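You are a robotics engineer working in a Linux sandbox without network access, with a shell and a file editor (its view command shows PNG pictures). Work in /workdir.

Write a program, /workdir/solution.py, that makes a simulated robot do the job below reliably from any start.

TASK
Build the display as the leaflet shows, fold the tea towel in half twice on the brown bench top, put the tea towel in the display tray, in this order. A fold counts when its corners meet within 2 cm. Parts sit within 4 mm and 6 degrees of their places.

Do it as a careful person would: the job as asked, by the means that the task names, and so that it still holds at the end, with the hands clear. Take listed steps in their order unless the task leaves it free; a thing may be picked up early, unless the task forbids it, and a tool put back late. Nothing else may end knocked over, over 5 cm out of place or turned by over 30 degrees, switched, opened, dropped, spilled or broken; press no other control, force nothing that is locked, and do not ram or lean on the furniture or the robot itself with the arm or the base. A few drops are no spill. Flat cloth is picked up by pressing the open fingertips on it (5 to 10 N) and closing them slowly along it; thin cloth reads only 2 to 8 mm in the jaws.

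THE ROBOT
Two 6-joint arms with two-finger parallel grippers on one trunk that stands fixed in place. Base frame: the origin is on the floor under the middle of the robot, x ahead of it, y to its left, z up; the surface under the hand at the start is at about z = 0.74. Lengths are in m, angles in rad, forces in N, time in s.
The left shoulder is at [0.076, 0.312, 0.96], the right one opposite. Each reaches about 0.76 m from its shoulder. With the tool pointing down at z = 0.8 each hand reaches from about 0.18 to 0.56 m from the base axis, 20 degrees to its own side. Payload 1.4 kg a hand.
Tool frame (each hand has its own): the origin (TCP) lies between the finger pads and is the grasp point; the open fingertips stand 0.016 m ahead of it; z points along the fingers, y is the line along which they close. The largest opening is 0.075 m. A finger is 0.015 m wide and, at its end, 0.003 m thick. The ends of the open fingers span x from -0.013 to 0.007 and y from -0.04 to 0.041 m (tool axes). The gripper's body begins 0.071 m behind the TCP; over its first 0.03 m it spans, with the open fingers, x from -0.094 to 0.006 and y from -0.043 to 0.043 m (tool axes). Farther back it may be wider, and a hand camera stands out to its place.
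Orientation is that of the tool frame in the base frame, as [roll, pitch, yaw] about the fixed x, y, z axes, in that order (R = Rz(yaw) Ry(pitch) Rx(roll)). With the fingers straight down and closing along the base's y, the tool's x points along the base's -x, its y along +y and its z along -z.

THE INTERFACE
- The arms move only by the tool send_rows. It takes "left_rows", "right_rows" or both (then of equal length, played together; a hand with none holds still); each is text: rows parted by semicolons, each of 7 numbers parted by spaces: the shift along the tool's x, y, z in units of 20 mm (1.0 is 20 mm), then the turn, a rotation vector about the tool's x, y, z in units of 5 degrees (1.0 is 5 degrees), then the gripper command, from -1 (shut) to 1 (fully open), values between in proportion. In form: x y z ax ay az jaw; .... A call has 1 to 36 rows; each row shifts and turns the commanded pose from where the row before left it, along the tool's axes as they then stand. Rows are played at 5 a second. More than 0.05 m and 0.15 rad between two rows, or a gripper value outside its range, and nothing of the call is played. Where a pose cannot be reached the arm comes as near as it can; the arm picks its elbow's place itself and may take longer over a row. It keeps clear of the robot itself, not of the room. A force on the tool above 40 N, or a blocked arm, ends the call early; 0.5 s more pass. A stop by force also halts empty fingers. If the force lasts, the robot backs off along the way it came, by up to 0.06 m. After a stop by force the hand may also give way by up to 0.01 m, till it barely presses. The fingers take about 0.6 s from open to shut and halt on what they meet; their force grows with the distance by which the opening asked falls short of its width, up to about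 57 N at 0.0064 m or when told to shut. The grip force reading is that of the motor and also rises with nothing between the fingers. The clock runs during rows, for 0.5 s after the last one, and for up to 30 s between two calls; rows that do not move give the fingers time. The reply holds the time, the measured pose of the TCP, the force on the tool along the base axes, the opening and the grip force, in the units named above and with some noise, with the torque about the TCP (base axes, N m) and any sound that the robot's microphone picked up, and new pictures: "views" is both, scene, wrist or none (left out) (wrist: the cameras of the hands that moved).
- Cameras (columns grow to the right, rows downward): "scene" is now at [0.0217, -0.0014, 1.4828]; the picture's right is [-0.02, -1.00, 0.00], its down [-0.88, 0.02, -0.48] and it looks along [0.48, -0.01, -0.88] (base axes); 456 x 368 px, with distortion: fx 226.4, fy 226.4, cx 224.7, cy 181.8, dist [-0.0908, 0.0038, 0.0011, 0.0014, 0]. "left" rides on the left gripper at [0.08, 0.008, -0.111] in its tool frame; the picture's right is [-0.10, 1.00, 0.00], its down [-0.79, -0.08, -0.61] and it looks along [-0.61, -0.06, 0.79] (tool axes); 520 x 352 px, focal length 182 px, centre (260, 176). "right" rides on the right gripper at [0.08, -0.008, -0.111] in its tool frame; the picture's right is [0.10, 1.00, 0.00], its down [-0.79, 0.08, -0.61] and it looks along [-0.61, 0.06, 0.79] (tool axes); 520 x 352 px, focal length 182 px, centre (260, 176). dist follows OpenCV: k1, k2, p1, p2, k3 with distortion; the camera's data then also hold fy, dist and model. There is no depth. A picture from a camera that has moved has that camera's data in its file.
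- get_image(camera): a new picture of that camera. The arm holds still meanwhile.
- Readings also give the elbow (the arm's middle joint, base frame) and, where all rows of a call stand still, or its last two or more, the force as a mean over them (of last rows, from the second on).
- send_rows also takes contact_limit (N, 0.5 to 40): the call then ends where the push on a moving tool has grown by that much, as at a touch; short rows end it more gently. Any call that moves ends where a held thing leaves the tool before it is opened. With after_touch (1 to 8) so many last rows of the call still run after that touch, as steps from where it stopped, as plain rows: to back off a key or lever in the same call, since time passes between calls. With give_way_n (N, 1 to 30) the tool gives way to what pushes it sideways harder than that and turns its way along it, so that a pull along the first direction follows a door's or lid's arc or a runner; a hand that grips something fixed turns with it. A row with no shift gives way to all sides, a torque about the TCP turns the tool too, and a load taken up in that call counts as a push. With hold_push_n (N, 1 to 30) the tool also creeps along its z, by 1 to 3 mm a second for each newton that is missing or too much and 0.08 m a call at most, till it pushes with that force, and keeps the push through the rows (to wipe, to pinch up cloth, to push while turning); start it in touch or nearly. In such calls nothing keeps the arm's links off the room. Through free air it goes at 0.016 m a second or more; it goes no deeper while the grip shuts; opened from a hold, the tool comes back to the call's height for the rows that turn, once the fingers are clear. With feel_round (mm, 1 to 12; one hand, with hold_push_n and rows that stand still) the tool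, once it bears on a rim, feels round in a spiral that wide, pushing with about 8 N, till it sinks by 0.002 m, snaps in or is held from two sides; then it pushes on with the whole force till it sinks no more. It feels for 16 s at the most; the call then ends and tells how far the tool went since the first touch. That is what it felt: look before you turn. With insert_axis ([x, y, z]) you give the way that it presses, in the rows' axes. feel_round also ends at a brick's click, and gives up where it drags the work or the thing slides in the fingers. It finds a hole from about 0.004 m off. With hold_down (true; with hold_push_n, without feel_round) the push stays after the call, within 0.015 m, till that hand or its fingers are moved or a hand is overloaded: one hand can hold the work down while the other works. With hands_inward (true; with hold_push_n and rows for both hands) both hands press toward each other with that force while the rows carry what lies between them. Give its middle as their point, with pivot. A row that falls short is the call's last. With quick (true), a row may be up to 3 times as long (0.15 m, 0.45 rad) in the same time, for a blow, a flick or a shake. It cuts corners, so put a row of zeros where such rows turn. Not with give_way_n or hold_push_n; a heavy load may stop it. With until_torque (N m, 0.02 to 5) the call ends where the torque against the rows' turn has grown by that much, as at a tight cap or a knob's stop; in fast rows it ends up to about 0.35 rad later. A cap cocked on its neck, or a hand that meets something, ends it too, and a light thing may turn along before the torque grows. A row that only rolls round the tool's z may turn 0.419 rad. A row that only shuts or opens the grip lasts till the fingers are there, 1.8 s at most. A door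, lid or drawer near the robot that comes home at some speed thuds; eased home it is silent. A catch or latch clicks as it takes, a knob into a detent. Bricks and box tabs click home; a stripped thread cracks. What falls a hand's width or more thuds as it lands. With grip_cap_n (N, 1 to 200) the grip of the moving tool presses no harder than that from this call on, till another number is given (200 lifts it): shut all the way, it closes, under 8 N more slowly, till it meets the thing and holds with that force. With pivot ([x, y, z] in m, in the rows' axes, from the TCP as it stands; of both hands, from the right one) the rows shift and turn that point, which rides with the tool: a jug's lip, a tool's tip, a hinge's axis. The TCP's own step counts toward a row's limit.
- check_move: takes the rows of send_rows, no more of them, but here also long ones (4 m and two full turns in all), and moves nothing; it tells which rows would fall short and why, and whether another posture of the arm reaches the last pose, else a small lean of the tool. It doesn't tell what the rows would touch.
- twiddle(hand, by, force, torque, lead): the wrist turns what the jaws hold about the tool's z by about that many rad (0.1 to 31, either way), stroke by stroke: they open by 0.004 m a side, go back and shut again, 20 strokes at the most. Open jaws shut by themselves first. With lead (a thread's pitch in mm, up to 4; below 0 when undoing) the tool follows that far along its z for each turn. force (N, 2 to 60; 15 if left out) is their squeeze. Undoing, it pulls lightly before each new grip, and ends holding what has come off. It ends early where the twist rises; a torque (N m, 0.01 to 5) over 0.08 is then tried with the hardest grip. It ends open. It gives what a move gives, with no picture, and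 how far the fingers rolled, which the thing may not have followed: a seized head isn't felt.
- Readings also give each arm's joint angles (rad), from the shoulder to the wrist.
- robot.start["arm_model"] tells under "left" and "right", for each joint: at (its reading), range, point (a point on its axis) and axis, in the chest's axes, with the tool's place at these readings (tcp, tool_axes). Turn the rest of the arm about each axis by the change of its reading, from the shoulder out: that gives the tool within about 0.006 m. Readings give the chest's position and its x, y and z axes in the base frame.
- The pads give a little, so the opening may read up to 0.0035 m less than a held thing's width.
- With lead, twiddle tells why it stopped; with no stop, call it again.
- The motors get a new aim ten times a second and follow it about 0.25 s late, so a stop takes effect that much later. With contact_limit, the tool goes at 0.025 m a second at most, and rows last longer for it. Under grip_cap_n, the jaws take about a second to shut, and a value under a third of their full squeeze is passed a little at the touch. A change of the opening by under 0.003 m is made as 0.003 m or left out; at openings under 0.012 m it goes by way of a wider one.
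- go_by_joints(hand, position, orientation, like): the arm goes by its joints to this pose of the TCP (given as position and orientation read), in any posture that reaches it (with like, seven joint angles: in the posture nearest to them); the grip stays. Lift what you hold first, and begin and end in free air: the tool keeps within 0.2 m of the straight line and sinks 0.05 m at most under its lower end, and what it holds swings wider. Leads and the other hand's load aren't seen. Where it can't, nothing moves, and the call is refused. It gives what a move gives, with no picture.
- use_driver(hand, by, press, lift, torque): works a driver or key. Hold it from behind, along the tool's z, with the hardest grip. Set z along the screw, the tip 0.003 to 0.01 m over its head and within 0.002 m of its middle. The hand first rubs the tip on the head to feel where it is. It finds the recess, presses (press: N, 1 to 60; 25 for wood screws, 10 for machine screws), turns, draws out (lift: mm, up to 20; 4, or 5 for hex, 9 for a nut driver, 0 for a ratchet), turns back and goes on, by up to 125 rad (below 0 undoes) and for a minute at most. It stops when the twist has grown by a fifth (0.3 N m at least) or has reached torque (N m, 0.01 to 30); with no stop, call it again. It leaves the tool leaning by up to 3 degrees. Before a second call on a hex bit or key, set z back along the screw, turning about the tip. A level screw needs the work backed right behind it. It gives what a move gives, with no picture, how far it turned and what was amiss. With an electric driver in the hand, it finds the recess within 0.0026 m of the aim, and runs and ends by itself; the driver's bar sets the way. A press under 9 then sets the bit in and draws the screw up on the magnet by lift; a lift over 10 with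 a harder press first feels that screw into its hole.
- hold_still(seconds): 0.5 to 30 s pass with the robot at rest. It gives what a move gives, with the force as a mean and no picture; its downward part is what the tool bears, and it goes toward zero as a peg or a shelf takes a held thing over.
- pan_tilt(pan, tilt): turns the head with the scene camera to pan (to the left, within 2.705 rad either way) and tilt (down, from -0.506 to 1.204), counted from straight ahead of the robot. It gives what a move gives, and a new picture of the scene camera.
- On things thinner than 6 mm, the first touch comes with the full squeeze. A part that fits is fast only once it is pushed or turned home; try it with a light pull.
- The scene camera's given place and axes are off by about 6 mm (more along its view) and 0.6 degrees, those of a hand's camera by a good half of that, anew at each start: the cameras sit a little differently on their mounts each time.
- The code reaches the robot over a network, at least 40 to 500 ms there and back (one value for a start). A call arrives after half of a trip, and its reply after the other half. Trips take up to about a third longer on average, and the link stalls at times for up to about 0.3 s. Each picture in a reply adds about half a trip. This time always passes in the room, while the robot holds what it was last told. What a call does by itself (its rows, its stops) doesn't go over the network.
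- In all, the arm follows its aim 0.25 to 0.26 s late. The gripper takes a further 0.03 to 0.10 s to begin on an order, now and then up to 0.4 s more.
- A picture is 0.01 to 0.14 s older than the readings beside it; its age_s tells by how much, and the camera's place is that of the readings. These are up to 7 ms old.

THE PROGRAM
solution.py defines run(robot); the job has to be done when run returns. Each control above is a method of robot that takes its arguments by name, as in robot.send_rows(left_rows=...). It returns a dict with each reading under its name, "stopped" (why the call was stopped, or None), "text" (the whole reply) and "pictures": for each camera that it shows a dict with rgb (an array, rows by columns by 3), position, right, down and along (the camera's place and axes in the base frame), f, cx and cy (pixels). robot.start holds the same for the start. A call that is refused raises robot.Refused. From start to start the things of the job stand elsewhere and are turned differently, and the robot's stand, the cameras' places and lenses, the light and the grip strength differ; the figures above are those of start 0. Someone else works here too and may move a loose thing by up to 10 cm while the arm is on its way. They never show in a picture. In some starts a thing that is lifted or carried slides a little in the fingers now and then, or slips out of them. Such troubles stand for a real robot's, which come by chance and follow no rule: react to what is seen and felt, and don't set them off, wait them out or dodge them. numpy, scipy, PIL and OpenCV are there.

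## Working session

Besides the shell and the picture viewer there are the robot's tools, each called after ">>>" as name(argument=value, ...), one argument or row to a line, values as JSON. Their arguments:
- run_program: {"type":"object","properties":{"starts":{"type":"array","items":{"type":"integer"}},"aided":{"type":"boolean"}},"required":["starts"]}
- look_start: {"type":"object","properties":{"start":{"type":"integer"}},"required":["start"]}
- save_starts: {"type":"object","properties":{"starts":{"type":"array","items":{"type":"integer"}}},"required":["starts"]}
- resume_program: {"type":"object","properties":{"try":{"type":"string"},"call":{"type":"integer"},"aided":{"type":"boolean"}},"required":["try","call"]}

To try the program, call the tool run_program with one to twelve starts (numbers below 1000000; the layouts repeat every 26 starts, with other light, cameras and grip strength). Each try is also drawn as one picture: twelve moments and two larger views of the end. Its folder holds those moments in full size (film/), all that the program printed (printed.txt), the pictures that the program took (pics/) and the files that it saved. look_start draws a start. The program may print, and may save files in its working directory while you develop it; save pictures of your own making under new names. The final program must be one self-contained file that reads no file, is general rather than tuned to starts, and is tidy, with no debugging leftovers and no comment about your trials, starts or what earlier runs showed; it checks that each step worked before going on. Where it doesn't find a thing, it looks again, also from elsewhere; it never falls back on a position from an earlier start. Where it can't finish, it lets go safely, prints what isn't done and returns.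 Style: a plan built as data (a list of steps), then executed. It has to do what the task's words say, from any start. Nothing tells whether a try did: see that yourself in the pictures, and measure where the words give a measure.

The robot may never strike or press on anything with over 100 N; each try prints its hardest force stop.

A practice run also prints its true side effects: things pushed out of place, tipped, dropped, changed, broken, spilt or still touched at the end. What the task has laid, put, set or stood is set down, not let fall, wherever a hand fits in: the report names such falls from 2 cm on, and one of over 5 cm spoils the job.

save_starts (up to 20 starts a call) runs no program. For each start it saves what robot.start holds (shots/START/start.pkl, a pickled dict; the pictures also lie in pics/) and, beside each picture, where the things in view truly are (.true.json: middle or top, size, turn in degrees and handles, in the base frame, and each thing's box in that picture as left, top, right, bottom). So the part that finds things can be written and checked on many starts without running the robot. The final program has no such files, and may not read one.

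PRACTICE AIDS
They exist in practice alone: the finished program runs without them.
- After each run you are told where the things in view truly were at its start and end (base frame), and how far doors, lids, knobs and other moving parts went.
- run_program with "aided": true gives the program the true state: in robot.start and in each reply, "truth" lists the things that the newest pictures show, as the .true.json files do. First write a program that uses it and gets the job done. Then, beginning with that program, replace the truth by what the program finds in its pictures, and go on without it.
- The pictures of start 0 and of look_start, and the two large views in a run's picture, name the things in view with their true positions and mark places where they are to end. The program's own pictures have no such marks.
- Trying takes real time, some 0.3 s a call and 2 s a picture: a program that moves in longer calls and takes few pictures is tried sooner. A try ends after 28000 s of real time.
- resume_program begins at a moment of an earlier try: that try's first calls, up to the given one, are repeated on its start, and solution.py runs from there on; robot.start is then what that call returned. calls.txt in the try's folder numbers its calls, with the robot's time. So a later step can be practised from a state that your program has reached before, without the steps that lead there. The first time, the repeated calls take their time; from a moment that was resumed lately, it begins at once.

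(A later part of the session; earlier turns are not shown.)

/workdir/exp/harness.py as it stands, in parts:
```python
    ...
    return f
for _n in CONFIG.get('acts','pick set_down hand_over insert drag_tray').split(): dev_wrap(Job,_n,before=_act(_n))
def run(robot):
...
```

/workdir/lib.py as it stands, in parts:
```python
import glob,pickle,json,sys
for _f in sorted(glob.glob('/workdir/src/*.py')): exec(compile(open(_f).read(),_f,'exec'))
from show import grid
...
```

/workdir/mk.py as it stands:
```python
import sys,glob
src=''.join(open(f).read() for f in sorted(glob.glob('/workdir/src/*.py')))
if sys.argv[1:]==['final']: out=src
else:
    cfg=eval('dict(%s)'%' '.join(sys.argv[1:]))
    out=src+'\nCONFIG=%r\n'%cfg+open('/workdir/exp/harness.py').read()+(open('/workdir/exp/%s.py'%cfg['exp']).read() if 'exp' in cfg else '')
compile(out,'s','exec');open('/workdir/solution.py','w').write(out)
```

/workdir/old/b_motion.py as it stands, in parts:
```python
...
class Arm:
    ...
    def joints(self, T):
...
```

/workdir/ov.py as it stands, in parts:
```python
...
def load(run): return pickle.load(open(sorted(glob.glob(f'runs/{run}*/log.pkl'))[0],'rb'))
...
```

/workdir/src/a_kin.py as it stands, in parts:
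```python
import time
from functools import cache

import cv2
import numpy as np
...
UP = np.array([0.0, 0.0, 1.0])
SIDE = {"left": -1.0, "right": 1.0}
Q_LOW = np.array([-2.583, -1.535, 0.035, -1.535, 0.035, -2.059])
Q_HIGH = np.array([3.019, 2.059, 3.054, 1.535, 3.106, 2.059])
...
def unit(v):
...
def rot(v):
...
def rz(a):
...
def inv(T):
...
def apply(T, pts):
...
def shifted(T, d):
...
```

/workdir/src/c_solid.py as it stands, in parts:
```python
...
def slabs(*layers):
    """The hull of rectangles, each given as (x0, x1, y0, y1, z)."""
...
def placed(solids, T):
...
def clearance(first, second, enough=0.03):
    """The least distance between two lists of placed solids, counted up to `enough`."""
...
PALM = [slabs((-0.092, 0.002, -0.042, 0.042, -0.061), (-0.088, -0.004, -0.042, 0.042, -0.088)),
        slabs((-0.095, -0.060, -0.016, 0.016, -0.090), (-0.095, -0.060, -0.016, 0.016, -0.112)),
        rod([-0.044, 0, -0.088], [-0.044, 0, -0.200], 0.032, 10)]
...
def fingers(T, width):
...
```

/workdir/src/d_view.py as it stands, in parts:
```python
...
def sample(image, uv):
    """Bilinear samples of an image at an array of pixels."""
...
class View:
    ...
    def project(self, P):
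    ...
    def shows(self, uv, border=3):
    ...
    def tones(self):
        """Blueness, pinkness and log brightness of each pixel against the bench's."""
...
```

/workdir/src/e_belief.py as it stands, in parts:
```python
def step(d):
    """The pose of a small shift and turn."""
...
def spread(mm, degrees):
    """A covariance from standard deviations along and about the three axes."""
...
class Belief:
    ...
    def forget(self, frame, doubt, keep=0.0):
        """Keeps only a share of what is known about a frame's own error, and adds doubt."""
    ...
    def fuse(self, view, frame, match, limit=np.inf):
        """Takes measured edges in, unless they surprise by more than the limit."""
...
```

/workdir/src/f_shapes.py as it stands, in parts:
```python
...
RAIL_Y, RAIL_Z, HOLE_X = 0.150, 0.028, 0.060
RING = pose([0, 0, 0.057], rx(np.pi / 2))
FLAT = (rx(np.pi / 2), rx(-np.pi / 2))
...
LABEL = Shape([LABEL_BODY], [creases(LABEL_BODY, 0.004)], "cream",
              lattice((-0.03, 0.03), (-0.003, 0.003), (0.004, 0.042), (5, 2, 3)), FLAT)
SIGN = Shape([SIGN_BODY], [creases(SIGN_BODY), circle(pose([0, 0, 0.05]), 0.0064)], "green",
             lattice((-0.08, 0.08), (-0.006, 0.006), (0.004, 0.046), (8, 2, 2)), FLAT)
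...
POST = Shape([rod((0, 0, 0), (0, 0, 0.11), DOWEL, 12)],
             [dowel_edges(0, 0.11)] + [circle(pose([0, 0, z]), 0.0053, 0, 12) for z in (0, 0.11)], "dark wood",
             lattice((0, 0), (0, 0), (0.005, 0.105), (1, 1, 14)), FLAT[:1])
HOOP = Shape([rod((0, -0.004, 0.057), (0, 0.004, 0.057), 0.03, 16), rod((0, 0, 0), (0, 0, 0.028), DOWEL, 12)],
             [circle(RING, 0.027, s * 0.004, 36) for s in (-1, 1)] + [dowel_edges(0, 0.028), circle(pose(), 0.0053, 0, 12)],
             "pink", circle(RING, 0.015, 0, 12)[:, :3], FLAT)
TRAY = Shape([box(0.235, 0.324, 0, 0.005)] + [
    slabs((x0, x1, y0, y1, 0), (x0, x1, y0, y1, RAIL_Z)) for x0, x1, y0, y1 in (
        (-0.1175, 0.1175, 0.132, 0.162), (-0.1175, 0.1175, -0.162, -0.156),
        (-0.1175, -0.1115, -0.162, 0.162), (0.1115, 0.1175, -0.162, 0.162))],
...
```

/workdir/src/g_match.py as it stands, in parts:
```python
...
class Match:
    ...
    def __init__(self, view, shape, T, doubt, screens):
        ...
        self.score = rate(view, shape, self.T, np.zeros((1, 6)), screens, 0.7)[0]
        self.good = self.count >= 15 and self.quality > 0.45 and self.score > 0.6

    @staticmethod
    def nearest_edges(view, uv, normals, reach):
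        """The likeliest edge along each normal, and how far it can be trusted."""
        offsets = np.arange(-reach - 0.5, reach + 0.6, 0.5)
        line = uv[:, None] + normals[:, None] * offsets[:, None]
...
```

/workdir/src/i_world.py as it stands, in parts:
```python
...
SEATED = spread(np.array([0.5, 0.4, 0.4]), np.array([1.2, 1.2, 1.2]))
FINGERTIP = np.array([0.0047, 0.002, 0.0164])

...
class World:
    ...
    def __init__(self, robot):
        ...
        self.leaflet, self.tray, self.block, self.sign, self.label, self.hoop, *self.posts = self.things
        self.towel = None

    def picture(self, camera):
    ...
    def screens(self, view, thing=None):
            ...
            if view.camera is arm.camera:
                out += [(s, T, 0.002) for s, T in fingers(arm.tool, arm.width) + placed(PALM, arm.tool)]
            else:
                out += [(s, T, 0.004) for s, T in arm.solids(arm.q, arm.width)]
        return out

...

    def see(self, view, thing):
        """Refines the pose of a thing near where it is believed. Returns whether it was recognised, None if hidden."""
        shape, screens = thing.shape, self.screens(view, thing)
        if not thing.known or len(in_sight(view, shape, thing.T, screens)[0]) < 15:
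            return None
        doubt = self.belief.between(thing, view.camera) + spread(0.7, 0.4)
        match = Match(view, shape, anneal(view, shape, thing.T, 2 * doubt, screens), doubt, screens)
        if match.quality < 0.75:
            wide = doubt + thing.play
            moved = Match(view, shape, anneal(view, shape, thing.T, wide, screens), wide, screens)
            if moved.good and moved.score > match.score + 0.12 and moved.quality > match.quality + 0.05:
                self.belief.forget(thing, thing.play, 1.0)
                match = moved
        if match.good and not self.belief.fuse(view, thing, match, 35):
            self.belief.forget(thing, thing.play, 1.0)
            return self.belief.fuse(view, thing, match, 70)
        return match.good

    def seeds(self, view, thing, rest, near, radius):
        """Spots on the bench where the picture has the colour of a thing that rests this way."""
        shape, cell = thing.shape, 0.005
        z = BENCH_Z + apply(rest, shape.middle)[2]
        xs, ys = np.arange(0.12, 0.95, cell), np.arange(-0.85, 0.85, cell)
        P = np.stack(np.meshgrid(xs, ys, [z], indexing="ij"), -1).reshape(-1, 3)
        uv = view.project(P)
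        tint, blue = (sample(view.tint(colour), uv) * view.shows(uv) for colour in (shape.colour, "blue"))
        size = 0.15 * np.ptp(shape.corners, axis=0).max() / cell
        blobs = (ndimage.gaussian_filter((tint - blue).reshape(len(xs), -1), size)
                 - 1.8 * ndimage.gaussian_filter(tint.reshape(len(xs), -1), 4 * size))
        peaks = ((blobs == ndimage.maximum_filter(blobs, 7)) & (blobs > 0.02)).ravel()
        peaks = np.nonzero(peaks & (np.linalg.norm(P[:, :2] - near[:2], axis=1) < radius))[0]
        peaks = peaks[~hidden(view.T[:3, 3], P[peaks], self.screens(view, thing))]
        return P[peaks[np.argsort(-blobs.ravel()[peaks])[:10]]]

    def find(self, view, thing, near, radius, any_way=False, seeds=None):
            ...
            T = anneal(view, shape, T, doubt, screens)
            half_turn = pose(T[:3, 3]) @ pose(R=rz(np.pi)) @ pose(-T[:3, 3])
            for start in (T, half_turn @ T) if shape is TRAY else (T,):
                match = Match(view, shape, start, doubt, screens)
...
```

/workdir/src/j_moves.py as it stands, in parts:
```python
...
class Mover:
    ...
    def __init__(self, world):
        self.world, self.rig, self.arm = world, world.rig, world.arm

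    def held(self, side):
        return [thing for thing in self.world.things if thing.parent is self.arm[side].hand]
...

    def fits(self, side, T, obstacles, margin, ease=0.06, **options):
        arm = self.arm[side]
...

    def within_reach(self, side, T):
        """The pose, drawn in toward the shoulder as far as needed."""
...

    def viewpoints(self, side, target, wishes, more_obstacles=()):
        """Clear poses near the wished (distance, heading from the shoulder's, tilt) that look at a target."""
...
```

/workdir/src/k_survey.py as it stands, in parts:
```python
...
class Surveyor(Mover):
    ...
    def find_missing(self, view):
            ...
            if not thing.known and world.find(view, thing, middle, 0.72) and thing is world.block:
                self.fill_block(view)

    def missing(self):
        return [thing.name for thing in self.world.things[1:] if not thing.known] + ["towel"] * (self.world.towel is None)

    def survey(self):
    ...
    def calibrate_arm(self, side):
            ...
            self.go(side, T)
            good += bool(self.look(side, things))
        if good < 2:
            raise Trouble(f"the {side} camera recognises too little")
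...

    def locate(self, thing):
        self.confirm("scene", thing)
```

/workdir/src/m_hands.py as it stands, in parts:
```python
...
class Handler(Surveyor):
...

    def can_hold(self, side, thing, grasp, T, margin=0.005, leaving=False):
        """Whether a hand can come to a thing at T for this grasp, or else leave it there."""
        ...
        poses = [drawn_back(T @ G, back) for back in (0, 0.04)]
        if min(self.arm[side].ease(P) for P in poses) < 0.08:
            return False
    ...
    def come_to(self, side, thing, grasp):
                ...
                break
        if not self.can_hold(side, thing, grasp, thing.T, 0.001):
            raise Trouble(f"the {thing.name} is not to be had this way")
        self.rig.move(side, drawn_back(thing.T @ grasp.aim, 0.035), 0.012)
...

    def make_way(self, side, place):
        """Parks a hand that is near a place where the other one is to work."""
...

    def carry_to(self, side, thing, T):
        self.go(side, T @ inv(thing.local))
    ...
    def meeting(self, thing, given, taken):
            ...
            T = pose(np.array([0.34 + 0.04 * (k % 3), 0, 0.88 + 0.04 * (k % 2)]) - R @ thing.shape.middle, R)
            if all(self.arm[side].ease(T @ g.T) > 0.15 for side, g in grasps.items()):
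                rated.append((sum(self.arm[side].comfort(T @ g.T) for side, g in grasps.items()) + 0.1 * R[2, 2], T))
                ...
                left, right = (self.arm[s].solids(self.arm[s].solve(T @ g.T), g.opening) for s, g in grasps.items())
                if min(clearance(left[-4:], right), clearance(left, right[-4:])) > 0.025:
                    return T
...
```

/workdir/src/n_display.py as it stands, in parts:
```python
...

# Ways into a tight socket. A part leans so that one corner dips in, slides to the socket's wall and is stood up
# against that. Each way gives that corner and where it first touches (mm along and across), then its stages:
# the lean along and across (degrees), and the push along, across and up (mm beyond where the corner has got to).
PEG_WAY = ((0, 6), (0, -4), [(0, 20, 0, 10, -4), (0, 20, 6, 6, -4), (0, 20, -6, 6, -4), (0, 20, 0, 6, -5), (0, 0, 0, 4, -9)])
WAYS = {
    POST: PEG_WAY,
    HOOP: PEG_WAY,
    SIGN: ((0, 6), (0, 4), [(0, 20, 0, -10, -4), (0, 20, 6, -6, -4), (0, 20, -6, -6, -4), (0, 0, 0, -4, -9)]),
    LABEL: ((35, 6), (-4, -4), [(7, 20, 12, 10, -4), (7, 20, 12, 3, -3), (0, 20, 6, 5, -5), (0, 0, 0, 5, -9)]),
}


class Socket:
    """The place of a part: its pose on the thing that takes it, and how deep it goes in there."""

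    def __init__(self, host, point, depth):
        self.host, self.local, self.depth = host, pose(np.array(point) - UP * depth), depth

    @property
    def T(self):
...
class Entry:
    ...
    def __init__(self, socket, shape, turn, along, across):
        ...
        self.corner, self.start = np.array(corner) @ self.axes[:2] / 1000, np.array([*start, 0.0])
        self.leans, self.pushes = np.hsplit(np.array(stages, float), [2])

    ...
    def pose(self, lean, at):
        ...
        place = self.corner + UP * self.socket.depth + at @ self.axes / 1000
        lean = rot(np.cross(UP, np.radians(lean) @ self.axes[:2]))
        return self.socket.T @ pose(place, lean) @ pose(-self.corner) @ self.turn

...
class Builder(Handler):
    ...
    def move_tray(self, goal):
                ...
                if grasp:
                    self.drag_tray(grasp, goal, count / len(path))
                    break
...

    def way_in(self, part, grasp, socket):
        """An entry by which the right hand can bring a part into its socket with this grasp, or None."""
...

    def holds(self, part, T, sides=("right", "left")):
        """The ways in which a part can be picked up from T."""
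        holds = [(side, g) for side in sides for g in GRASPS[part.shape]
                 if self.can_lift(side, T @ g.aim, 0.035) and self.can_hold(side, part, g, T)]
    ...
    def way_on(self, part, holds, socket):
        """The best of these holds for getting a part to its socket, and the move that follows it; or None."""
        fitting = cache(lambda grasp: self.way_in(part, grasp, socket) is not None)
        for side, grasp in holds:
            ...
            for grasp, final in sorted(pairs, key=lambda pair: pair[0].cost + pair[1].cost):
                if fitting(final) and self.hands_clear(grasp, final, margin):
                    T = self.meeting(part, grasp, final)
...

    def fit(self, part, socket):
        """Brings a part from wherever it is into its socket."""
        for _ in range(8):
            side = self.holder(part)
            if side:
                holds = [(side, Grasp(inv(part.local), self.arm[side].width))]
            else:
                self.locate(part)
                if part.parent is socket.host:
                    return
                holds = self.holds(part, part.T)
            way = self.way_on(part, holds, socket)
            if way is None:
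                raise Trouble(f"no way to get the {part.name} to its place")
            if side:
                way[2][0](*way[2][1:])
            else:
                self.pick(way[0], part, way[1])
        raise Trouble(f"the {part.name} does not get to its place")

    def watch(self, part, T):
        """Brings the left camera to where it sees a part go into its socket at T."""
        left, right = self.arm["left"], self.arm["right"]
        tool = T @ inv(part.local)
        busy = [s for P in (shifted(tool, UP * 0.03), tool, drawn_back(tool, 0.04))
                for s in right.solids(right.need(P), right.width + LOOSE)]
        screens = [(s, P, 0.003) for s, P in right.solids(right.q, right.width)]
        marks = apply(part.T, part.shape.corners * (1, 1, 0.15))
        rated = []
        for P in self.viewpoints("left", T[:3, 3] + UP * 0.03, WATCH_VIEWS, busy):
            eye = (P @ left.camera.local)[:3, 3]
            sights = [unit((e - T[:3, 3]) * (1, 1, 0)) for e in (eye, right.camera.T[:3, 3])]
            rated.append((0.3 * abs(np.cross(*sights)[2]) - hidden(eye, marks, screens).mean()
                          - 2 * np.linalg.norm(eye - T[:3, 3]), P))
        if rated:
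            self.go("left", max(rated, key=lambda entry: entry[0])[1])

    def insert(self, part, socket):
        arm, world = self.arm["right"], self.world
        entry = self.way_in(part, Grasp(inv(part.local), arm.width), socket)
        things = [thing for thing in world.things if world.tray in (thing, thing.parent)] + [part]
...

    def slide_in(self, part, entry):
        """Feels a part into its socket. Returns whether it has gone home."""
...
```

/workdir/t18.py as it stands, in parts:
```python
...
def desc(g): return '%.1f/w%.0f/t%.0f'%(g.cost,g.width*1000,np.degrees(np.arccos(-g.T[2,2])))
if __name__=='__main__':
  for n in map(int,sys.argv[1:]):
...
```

View /workdir/v/a.png

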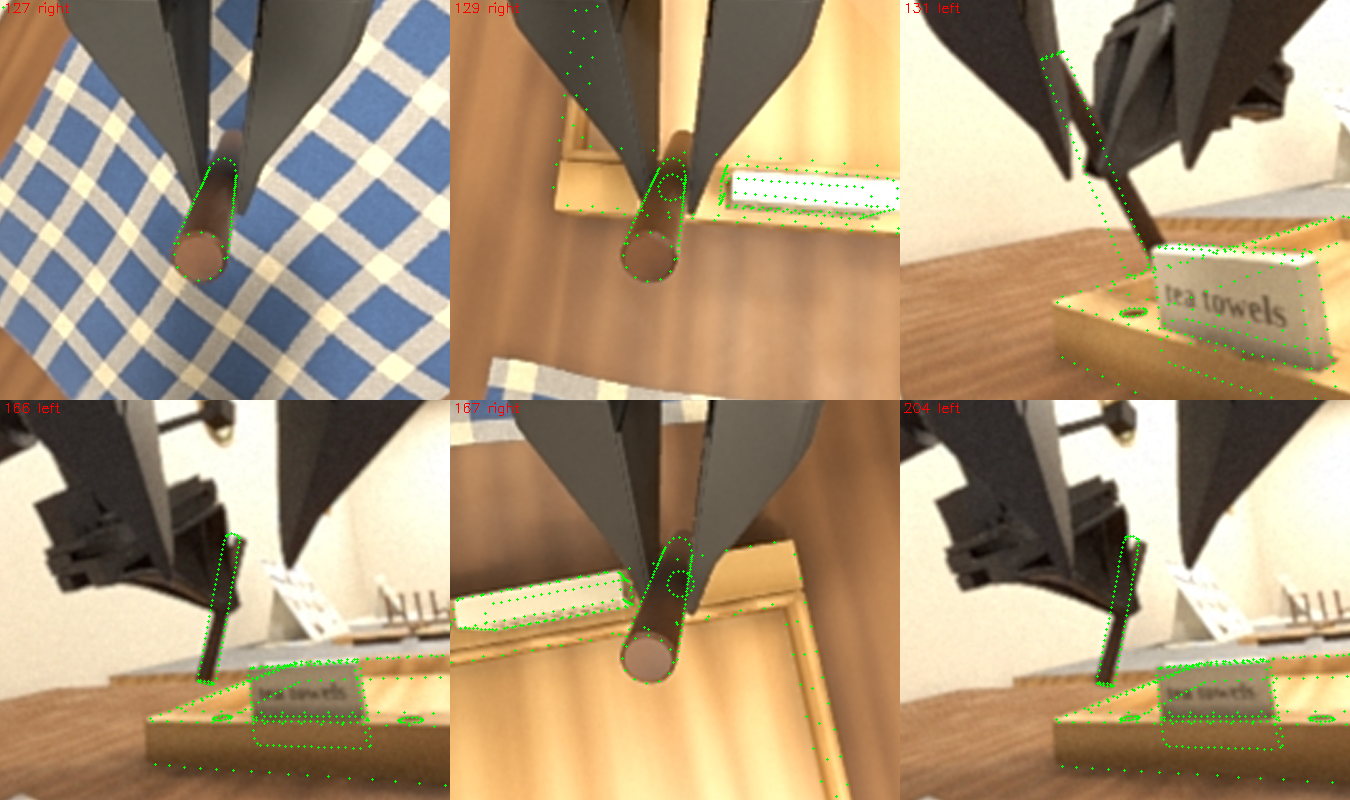

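```bash
cd /workdir && python3 ov.py 023_start3 110-127 | cut -c1-150;python3 ov.py 023_start3 229-250 | cut -c1-150; python3 - <<'E'
from ov import *
for run,lo,hi,nm in (('023_start3',112,130,'first post'),('023_start3',231,249,'second post'),('020',130,150,'first post')):
  for e in load(run):
    if lo<=e['n']<=hi and e['cam']=='right':
        T,w=e['tools']['right'];D=inv(T)@e['things'][nm];tr=min([t for t in e['truth'] if t['name']=='sign post'],key=lambda t:np.linalg.norm(t['centre']-apply(e['things'][nm],(0,0,.055))))
        print(e['n'],'mid',(apply(D,(0,0,.055))*1000).round(1),'axis',D[:3,2],'true mid',(apply(inv(T),tr['centre'])*1000).round(1),'tool',T[:3,3],T[:3,2],w)
print(tr)
E
```

```text
110 l first post True q1.00 s1.50 n53 u1 [3 6 1] yaw -90 tilt 1/1
113 l first post True q0.92 s1.29 n53 u2 [ 1 -1  2] yaw -88 tilt 14/16
116 r first post True q0.85 s0.92 n46 u6 [-1  2  1] yaw -88 tilt 14/16
118 r first post True q0.94 s0.90 n47 u3 [-1  3 -1] yaw -88 tilt 15/15
127 r first post True q0.83 s0.89 n36 u29 [-3  6  3] yaw -88 tilt 13/15
229 l second post True q0.98 s1.50 n54 u2 [3 8 0] yaw -90 tilt 1/0
233 l second post True q0.89 s1.28 n56 u8 [1 0 1] yaw -89 tilt 14/15
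236 r second post True q0.70 s0.81 n46|q0.77 s0.82 n71 u7 [0 2 1] yaw -89 tilt 13/15
238 r second post True q0.80 s0.80 n48 u3 [ 0  4 -1] yaw -89 tilt 14/15
246 r second post True q0.77 s0.75 n39 u1 [0 2 1] yaw -89 tilt 13/14
249 r second post True q0.75 s1.18 n40 u2 [0 4 1] yaw 89 tilt 19/20
116 mid [ 4.8 -1.4 89.1] axis [ 0.822  0.011 -0.569] true mid [ 2.4 -1.6 88.1] tool [ 0.404 -0.061  0.934] [-0.241  0.693 -0.679] 0.0379
118 mid [-2.8  4.  46.9] axis [ 0.828 -0.012 -0.56 ] true mid [-4.7  3.6 43.8] tool [ 0.386 -0.029  0.908] [-0.249  0.69  -0.68 ] 0.0379
127 mid [ 1.1  1.4 13.4] axis [ 0.727 -0.029 -0.686] true mid [-5.6 -0.2 10.6] tool [ 0.379 -0.003  0.885] [-0.235  0.68  -0.695] 0.0108
129 mid [ 1.6  1.5 13. ] axis [ 0.725 -0.03  -0.688] true mid [-7.2  1.4  8.9] tool [ 0.425 -0.309  0.85 ] [-0.013  0.444 -0.896] 0.0108
236 mid [-0.4  1.4 88.3] axis [ 0.811 -0.007 -0.584] true mid [-2.  -0.1 87.2] tool [ 0.397 -0.06   0.934] [-0.255  0.693 -0.674] 0.0384
238 mid [-6.4 -1.8 52.7] axis [ 0.825  0.003 -0.565] true mid [-7.5 -3.3 49.4] tool [ 0.388 -0.03   0.913] [-0.255  0.704 -0.663] 0.0384
246 mid [-3.7  0.  12.2] axis [ 0.816  0.003 -0.577] true mid [-5.5 -1.4 11.1] tool [ 0.376 -0.005  0.884] [-0.251  0.701 -0.668] 0.0106
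249 mid [-2.8 -0.1 11.5] axis [ 0.81   0.004 -0.586] true mid [-6.8 -0.9 10. ] tool [ 0.3   -0.305  0.854] [-0.137  0.559 -0.818] 0.0106
134 mid [-0.3 -1.8 86.2] axis [ 0.823 -0.016 -0.567] true mid [-0.7 -3.8 86.1] tool [ 0.396 -0.033  0.952] [-0.206  0.415 -0.886] 0.0382
136 mid [-5.1 -1.8 49.9] axis [ 0.822  0.001 -0.57 ] true mid [-4.8 -4.4 49.5] tool [ 0.385 -0.015  0.921] [-0.193  0.416 -0.889] 0.0382
146 mid [ 3.2  0.3 10.7] axis [ 0.737 -0.015 -0.675] true mid [-4.  -1.9 12.9] tool [ 0.374 -0.002  0.886] [-0.203  0.406 -0.891] 0.0108
149 mid [4.6 0.6 9.3] axis [ 0.728 -0.024 -0.685] true mid [-3.9 -1.4  9.9] tool [ 0.428 -0.179  0.855] [-0.107  0.473 -0.875] 0.0108
{'name': 'sign post', 'centre': [0.426, -0.178, 0.844], 'size': [0.012, 0.012, 0.11], 'yaw': 91.0, 'tilt': 25, 'foot_top_z': [0.792, 0.897]}
```

```bash
cd /workdir && cat > ed.py <<'E'
def sub(f,a,b):
    f='/workdir/src/'+f+'.py' if '/' not in f else f
    s=open(f).read();assert s.count(a)==1,(f,a,s.count(a));open(f,'w').write(s.replace(a,b))
def between(f,a,b,new):
    f='/workdir/src/'+f+'.py' if '/' not in f else f
    s=open(f).read();i=s.index(a);j=s.index(b,i+1) if b else len(s);open(f,'w').write(s[:i]+new+s[j:])
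E
python3 - <<'E'
from ed import *
# perception
sub('i_world','''                out += [(s, T, 0.002) for s, T in fingers(arm.tool, arm.width) + placed(PALM, arm.tool)]
''','''                out += [(s, T, 0.002) for s, T in fingers(arm.tool, arm.width) + placed(PALM, arm.tool)]
                if thing and thing.shape is POST and thing.parent is arm.hand:
                    out.append((JAW_SHADE, arm.tool, 0.0))
''')
sub('i_world',"FINGERTIP = np","JAW_SHADE = slabs((-0.06, 0.005, -0.02, 0.02, -0.06), (-0.06, 0.005, -0.02, 0.02, 0.016))\nFINGERTIP = np")
between('i_world','    def see(','    def seeds(','''    def see(self, view, thing):
        """Refines the pose of a thing near where it is believed. Returns whether it was recognised, None if hidden."""
        shape, screens = thing.shape, self.screens(view, thing)
        shown, whole = (len(in_sight(view, shape, thing.T, some)[0]) for some in (screens, []))
        if not thing.known or shown < max(15, 0.3 * whole):
            return None
        doubt = self.belief.between(thing, view.camera) + spread(0.7, 0.4)
        match = Match(view, shape, anneal(view, shape, thing.T, 2 * doubt, screens), doubt, screens)
        if match.quality < 0.75:
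            wide = doubt + thing.play
            moved = Match(view, shape, anneal(view, shape, thing.T, wide, screens), wide, screens)
            if moved.good and moved.merit > match.merit + 0.18:
                self.belief.forget(thing, thing.play, 1.0)
                match = moved
        if match.good and not self.belief.fuse(view, thing, match, 35):
            self.belief.forget(thing, thing.play, 1.0)
            return self.belief.fuse(view, thing, match, 70)
        return match.good if match.count >= 15 else None

    def orient_tray(self, view):
        """Counts what a picture tells about which end of the tray has the rail, and turns the belief if need be."""
        tray, screens = self.tray, self.screens(view, self.tray)
        for sign, T in ((1, tray.T), (-1, tray.T @ pose(R=rz(np.pi)))):
            holes, rail = (apply(T, RAIL_HOLES + (x, 0, 0)) for x in (0, 0.024))
            uv = view.project(np.r_[holes, rail])
            if view.shows(uv).all() and not hidden(view.T[:3, 3], holes, screens).any():
                light = sample(view.tones(), uv)[:, 2]
                self.rail_votes += sign * (light[[4, 7]].max() - light[:4].mean() - 0.2)
        if self.rail_votes < 0:
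            tray.put(None, tray.T @ pose(R=rz(np.pi)), STANDING, STANDING)
            self.rail_votes *= -1
            self.see(view, tray)

''')
sub('i_world',"        self.towel = None\n","        self.towel, self.rail_votes = None, 0.0\n")
sub('i_world',"""            half_turn = pose(T[:3, 3]) @ pose(R=rz(np.pi)) @ pose(-T[:3, 3])
            for start in (T, half_turn @ T) if shape is TRAY else (T,):""","""            for start in (T, T @ pose(R=rz(np.pi))) if shape is TRAY else (T,):""")
sub('f_shapes',"RING = pose","RAIL_HOLES = np.array([(x, RAIL_Y, RAIL_Z) for x in (HOLE_X, 0.015, -0.015, -HOLE_X - 0.0)])\nRING = pose")
sub('f_shapes',"-HOLE_X - 0.0","-HOLE_X")
sub('i_world',"""            holes, rail = (apply(T, RAIL_HOLES + (x, 0, 0)) for x in (0, 0.024))
""","""            holes, rail = (apply(T, [(x, RAIL_Y, RAIL_Z) for x in xs]) for xs in ((-HOLE_X, -0.02, 0.02, HOLE_X), (-0.09, 0.09)))
""")
sub('i_world',"light[[4, 7]].max() - light[:4].mean() - 0.2","light[4:].mean() - light[:4].mean() - 0.2")
between('f_shapes',"RAIL_HOLES","RING = pose","")
sub('g_match',"""        self.good = self.count >= 15 and self.quality > 0.45 and self.score > 0.6
""","""        self.good = self.count >= 15 and self.quality > 0.45 and self.score > 0.6

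    @property
    def merit(self):
        return self.score + 0.6 * self.quality
""")
sub('k_survey',"""                self.fill_block(view)

""","""                self.fill_block(view)
        if world.tray.known:
            world.orient_tray(view)

""")
sub('k_survey',"""            good += bool(self.look(side, things))
""","""            view = world.picture(side)
            seen = [thing for thing in things if world.see(view, thing)]
            good += bool(seen)
            if world.tray in seen:
                world.orient_tray(view)
""")
# planning slack
sub('j_moves',"""        self.world, self.rig, self.arm = world, world.rig, world.arm
""","""        self.world, self.rig, self.arm = world, world.rig, world.arm
        self.care = 1.0
""")
between('j_moves','    def fits(','    def within_reach','''    def fits(self, side, T, obstacles, margin, ease=0.1, **options):
        """Whether a pose keeps its margins to obstacles and limits; both shrink with `care` when a plan is hard to find."""
        arm, margin = self.arm[side], max(margin * self.care, 0.0005)
        return arm.ease(T) > ease * self.care and self.room(side, arm.solve(T), obstacles, enough=margin, **options) >= margin

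''')
sub('m_hands',"for P in poses) < 0.08:","for P in poses) < 0.1 * self.care:")
sub('m_hands',"def can_hold(self, side, thing, grasp, T, margin=0.005, leaving=False)","def can_hold(self, side, thing, grasp, T, margin=0.007, leaving=False)")
sub('m_hands',"""        if not self.can_hold(side, thing, grasp, thing.T, 0.001):
""","""        if not self.fits(side, thing.T @ grasp.aim, self.obstacles(side, [thing], False), 0, 0, width=grasp.opening):
""")
sub('m_hands',"""> 0.15 for side, g in grasps.items()):""","""> 0.15 * self.care for side, g in grasps.items()):""")
sub('m_hands',"clearance(left, right[-4:])) > 0.025:","clearance(left, right[-4:])) > 0.012 + 0.013 * self.care:")
# entries
between('n_display','# Ways into','class Socket','''# Ways into a tight socket. A part leans so that one corner dips in, slides to the socket's wall and is stood up
# against that. Each way gives that corner and where it first touches (mm along and across), then its stages: the
# lean along and across and the twist (degrees), and the push along, across and up (mm from where the corner is).
PEG_WAY = ((0, 6), (0, -4), [(0, 20, 0, 0, 9, -4), (0, 20, 0, 6, 4, -4), (0, 20, 0, -6, 4, -4), (0, 20, 0, 0, 4, -6),
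                             (0, 0, 0, 0, 3, -9)])
WAYS = {
    POST: PEG_WAY,
    HOOP: PEG_WAY,
    SIGN: ((0, 6), (0, 4), [(0, 20, 0, 0, -10, -4), (0, 20, 0, 6, -5, -4), (0, 20, 0, -6, -5, -4), (0, 0, 0, 0, -4, -9)]),
    LABEL: ((35, 6), (-4, -4), [(7, 20, 3, 12, 9, -4), (7, 20, 3, 12, 2, -3), (0, 20, 3, 6, 1, -5), (0, 20, 0, 0, 7, -4),
                                (0, 0, 0, 0, 5, -9)]),
}


''')
sub('n_display',"np.hsplit(np.array(stages, float), [2])","np.hsplit(np.array(stages, float), 2)")
sub('n_display',"""        lean = rot(np.cross(UP, np.radians(lean) @ self.axes[:2]))
        return self.socket.T @ pose(place, lean) @""","""        R = rot(np.cross(*self.axes[:2]) * np.radians(lean[2])) @ rot(np.cross(UP, np.radians(lean) @ self.axes))
        return self.socket.T @ pose(place, R) @""")
between('n_display','    def way_in(','    def holds(','''    def entries(self, part, grasp, socket):
        """The entries by which the right hand can bring a part into its socket with this grasp, the best first."""
        arm, count = self.arm["right"], 24 if part.shape is POST else 2
        obstacles = self.obstacles("right", [part], other_arm=False)

        def awkward(turn):
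            T = socket.T @ pose(R=rz(turn)) @ grasp.T
            return -arm.comfort(T) - 0.08 * T[1, 2]

        for turn in sorted(np.arange(count) * 2 * np.pi / count, key=awkward)[:8]:
            if not self.can_hold("right", part, grasp, socket.T @ pose(R=rz(turn)), 0.006, True):
                continue
            if part.shape in (POST, HOOP):
                closing = unit(rz(turn) @ grasp.T[:3, 1] * (1, 1, 0))
                ways = [(closing, s * np.cross(closing, UP)) for s in (1, -1)]
            else:
                ways = [(a * X_AXIS, b * Y_AXIS) for a in (1, -1) for b in (1, -1)]
            entries = [Entry(socket, part.shape, turn, *axes) for axes in ways]
            for entry in sorted(entries, key=lambda e: (e.over(0) @ grasp.T)[2, 2] - arm.comfort(e.over(0) @ grasp.T)):
                tools = [entry.pose(lean, -UP * 5) @ grasp.T for lean in np.unique(entry.leans, axis=0)]
                if self.can_lift("right", entry.over(0) @ grasp.T, 0.025) and all(
                        self.fits("right", T, obstacles, 0.004, width=grasp.width, load=False) for T in tools):
                    yield entry

''')
sub('n_display',"cache(lambda grasp: self.way_in(part, grasp, socket) is not None)","cache(lambda grasp: any(self.entries(part, grasp, socket)))")
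sub('n_display',"self.hands_clear(grasp, final, margin):","self.hands_clear(grasp, final, margin * max(self.care, 0.4)):")
between('n_display','    def fit(','    def slide_in(','''    def fit(self, part, socket):
        """Brings a part from wherever it is into its socket."""
        for _ in range(14):
            side = self.holder(part)
            if not side:
                self.locate(part)
                if part.parent is socket.host:
                    return
            for self.care in (1.0, 0.5, 0.15):
                holds = [(side, Grasp(inv(part.local), self.arm[side].width))] if side else self.holds(part, part.T)
                way = self.way_on(part, holds, socket)
                if way:
                    break
            else:
                raise Trouble(f"no way to get the {part.name} to its place")
            if side:
                way[2][0](*way[2][1:])
            else:
                self.pick(way[0], part, way[1])
        raise Trouble(f"the {part.name} does not get to its place")

    def watch(self, part, T):
        """Brings the left camera to where it sees a part go into its socket at T."""
        left, right = self.arm["left"], self.arm["right"]
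        if left.width < OPENING - 0.005:
            self.rig.set_jaws({"left": OPENING})
        tool = T @ inv(part.local)
        busy = [s for P in (shifted(tool, UP * 0.03), tool, drawn_back(tool, 0.04))
                for s in right.solids(right.need(P), right.width + LOOSE)]
        fixed = right.solids(right.q, right.width) + [s for thing in self.world.things if thing is not part for s in thing.solids]
        edges = apply(part.T, part.shape.edges[:, :3])
        marks, rated = edges[edges[:, 2] < part.middle[2]], []
        for P in self.viewpoints("left", T[:3, 3] + UP * 0.04, WATCH_VIEWS, busy):
            eye = (P @ left.camera.local)[:3, 3]
            screens = [(s, Q, 0.002) for s, Q in fixed + fingers(P, OPENING)]
            sight = unit((T[:3, 3] - eye) * (1, 1, 0))
            rated.append((0.3 * abs(sight @ right.tool[:3, 1]) - hidden(eye, marks, screens).mean()
                          - 2 * np.linalg.norm(eye - T[:3, 3]), P))
        if rated:
            self.go("left", max(rated, key=lambda entry: entry[0])[1])

    def insert(self, part, socket):
        arm, world = self.arm["right"], self.world
        entries = list(islice(self.entries(part, Grasp(inv(part.local), arm.width), socket), 1 + socket.misses % 4))
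        entry = entries[socket.misses % 4 % len(entries)]
        things = [thing for thing in world.things if world.tray in (thing, thing.parent)] + [part]
        self.make_way("left", socket.T[:3, 3])
        self.carry_to("right", part, entry.over(20))
        self.watch(part, entry.seat)
        for camera in ("right", "left", "right") if socket.misses else ("left", "right"):
            self.look(camera, things)
        home = self.slide_in(part, entry)
        world.belief.forget(world.tray, STANDING / 3, 1.0)
        if not home:
            socket.misses += 1
            world.belief.forget(part, part.play / 3, 1.0)
            self.rig.move("right", shifted(arm.tool, UP * 0.035), 0.005, free=False)
            return
        part.put(socket.host, entry.seat, SEATED, SEATED)
        self.let_go("right", arm.width + LOOSE)
        for camera in ("right", "left"):
            self.look(camera, things)

''')
sub('n_display',"pose(np.array(point) - UP * depth), depth\n","pose(np.array(point) - UP * depth), depth\n        self.misses = 0\n")
sub('a_kin',"from functools import cache\n","from functools import cache\nfrom itertools import islice\n")
sub('k_survey','''    def locate(self, thing):
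        self.confirm("scene", thing)
''','''    def locate(self, thing):
        """Makes sure with the head's camera, or else with a hand's, where a thing is."""
        try:
            self.confirm("scene", thing)
        except Trouble:
            side = "left" if thing.middle[1] > -0.1 else "right"
            self.make_way(OTHER[side], thing.middle)
            for T in islice(self.viewpoints(side, thing.middle, CALIBRATION_VIEWS), 1):
                self.go(side, T)
            self.confirm(side, thing)
''')
s=open('src/m_hands.py').read();a=s.index('    def make_way(');b=s.index('    def carry_to(');mw=s[a:b]
open('src/m_hands.py','w').write(s[:a]+s[b:]);sub('j_moves','    def viewpoints(',mw+'    def viewpoints(')
E
python3 mk.py "last=9"; cat > dry.py <<'E'
"""dry.py SEED layouts... : kinematic dry run of the plan (perception replaced by truth plus noise)"""
from lib import *
from t18 import truth_world
import traceback
DEAD_BAND[:]=0;BACKLASH[:]=0
class Fake:
    Refused=Exception
    def __init__(s,job): s.job=job;s.n=0;s.rows=0;s.grip={h:0 for h in SIDE}
def play(rig,aims,jaws=None,**o):
    rows=rig.rows_for(aims,jaws or {});F.n+=1;F.rows+=len(next(iter(rows.values())))
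    for h,r in rows.items():
        a=rig.arm[h];a.aim=a.joints.q=np.clip(r[-1][:6],Q_LOW,Q_HIGH);a.jaw=r[-1][6];a.width=max((a.jaw+1)/2*OPENING,F.grip[h])
        over=np.abs(a.aim-r[-1][:6]).max()
        if over>0.02: F.notes.append('limit %s %.2f'%(h,over))
    return True
Rig.play=play;Arm.learn=lambda a:None
World.picture=lambda w,c:c;World.turn_head=lambda w,*a:'scene';World.orient_tray=lambda *a:None
World.see=lambda w,v,t:True
def wrapm(cls,name,before=None,after=None):
    f=getattr(cls,name)
    def g(*a,**k):
        if before: before(*a)
        r=f(*a,**k)
        if after: after(*a)
        return r
    setattr(cls,name,g)
def noisy(job,side,thing,grasp):
    a=job.arm[side];pads=pose(UP*PAD);d=np.clip(F.rng.normal(0,1,6),-2,2)*np.r_[.002,.0003,.002,.01,.04,.01]
    thing.local=pads@step(d)@inv(pads)@thing.local
wrapm(Job,'grip',lambda j,h,t,g:F.grip.__setitem__(h,g.width),noisy)
wrapm(Job,'drag_tray',lambda j,*a:F.grip.__setitem__('right',0.006))
wrapm(Job,'let_go',lambda j,h,*a:F.grip.__setitem__(h,0))
def slide(job,part,e):
    job.rig.move('right',e.over(0)@inv(part.local));ok=F.rng.random()<0.8
    if ok: job.rig.move('right',e.seat@inv(part.local))
    w=job.world;w.tray.local=w.tray.local@step(F.rng.normal(0,1,6)*np.r_[.002,.002,0,0,0,.01]);return ok
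Job.slide_in=slide
for nm in 'pick set_down hand_over insert drag_tray'.split():
    wrapm(Job,nm,lambda j,*a,nm=nm:F.notes.append(nm[0]+''.join(x[0].upper() for x in a if isinstance(x,str))+('' if j.care==1 else '(%.1f)'%j.care)))
def dry(n,seed,first=4,last=99):
    global F
    w,job=truth_world(n);F=Fake(job);F.rng=np.random.default_rng([seed,n]);F.notes=[];t0=time.time()
    for h,a in w.arm.items():
        T=a.tool;a.joints.local=np.radians(F.rng.normal(0,1,6)*[.25,1,1.7,3,1.2,2.5]);a.joints.q=a.aim=a.solve(T);a.width=OPENING;a.jaw=1
        a.joints.parent.local=pose(F.rng.normal(0,.006,3))
    try:
        for name,f,*a in make_plan(job)[first:last+1]: F.notes.append('|');f(*a)
    except Exception as e: F.notes.append('FAIL '+repr(e)+' < '.join(f.name for f in traceback.extract_tb(e.__traceback__)[::-1][:5]))
    print(n,' '.join(F.notes),'%.0fs'%(time.time()-t0),flush=True);return job
if __name__=='__main__':
    for n in map(int,sys.argv[2:]): dry(n,int(sys.argv[1]))
E
export OMP_NUM_THREADS=1; (timeout 550 python3 dry.py 0 $(seq 0 12) > v/d0.txt & timeout 550 python3 dry.py 0 $(seq 13 25) > v/d1.txt; wait); cat v/d0.txt v/d1.txt
```

```text
0 | d | pL sL pR i | pL h i i | pL h i i | pL sL pR i i | pL h i 21s
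1 | d | pL sL pR i | pL h i | pL h i i | pL sL pR i | pL h i(0.5) 12s
2 | d | pL sL pR i | pL h i | pR i | pR FAIL Trouble('no clear way for the right arm')go < come_to < pick < g < fit 13s
3 | d | pL sL pR i | pL(0.5) h(0.5) i(0.5) i(0.5) | pL h i | pL sL pR i | pL h i 10s
4 | d | pR sR pR i | pL h i | pL h i | pL sL pR i | pL h i 22s
5 | d | pL sL pR i i | pL h i | pL h i i | pL sL pR i | pR FAIL Trouble('no clear way for the right arm')go < come_to < pick < g < fit 19s
6 | d | pL sL pR i i | pL h i | pR i | pL sL pR i | pR i FAIL Trouble('no clear way for the left arm')go < park < make_way < insert < g 23s
7 | d | pL sL pR i i | pL h i | pL h i | pL sL pR i i | pL h i 24s
8 | d | pL sL pR i | pL h i | pL h i | pL sL pR i | pL h i i 18s
9 | d | pL sL pR i i | pL h i | pL h i | pL sL pR i i | pL h i i 16s
10 | d | pL sL pR i | pL h i | pL h i | pL sL pR i i | pL h i 14s
11 | d | pL sL pR i | pL h i | pL h i | pL sL pR i | pL h i i 11s
12 | d | pL sL pR i i | pL h(0.5) i i i | pL h i | pL sL pR i | pR FAIL Trouble('no clear way for the right arm')go < come_to < pick < g < fit 12s
13 | d | pL sL pR i | pL h i | pL h i | pL sL pR i | pL h i 19s
14 | d | pL sL pR i | pL h i | pL h i | pL sL pR i | pR FAIL Trouble('no clear way for the right arm')go < come_to < pick < g < fit 15s
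15 | d | pL sL pR i | pL h i i | pL h i | pL sL pR i | pL h i i 9s
16 | d | pL sL pR i | pL h i | pL h i | pL sL pR i | pL h i 16s
17 | d | pL sL pR i | pL h i | pL h i i | pL sL pR i | pL h i 11s
18 | d | pL sL pR i | pL h i | pR i(0.5) | pR sR pR i | pR FAIL Trouble('no clear way for the right arm')go < come_to < pick < g < fit 13s
19 | d | pL sL pR i | pL h i | pL h i | pL sL pR i | pL h i 6s
20 | d | pL sL pR i | pL h i | pL h i | pL sL pR i | pL h i 16s
21 | d | pR i | pL h i | pR i | pL sL pR i | pR FAIL Trouble('no clear way for the right arm')go < come_to < pick < g < fit 9s
22 | d | pL sL pR i | pL h i i | pL h i | pL sL pR i | pL h i 14s
23 | d | pL sL pR i i | pL h i | pL h i i | pR i | pL h i 10s
24 | d | pL sL pR i i | pL h i | pL h i | pL sL pR i | pL h i 17s
25 | d | pL sL pR i i i | pL h i | pL h i | pL sL pR i | pL h i 11s
```

```bash
cd /workdir && python3 - <<'E'
from ed import *
sub('n_display','''    def holds(self, part, T, sides=("right", "left")):
        """The ways in which a part can be picked up from T."""
''','''    def holds(self, part, T):
        """The ways in which a part can be picked up from T."""
        sides = [side for side, s in SIDE.items() if s * T[1, 3] < 0.16 or self.care < 0.3]
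''')
E
export OMP_NUM_THREADS=1; (timeout 550 python3 dry.py 1 $(seq 0 12) > v/d0.txt & timeout 550 python3 dry.py 1 $(seq 13 25) > v/d1.txt; wait); cat v/d0.txt v/d1.txt | grep -E "FAIL|\(|limit"; python3 mk.py "last=9"
```

```text
3 | d | pL sL pR i | pL h i i | pL h i | pL sL pR i | pL h i(0.5) 15s
4 | d | pL sL pR i i | pL h(0.5) i | pL h i | pL sL pR i | pL h i i 19s
9 | d | pL sL pR i i i | pL h i i | pL h(0.5) i | pL sL pR i | pL h i 22s
10 | d | pL sL pR i | pL h i | pL h(0.5) i | pL sL pR i | pL h i i 16s
18 | d | pL sL pR i | pL h i | pL h(0.5) i | pL sL pR i i | pL h i 23s
```

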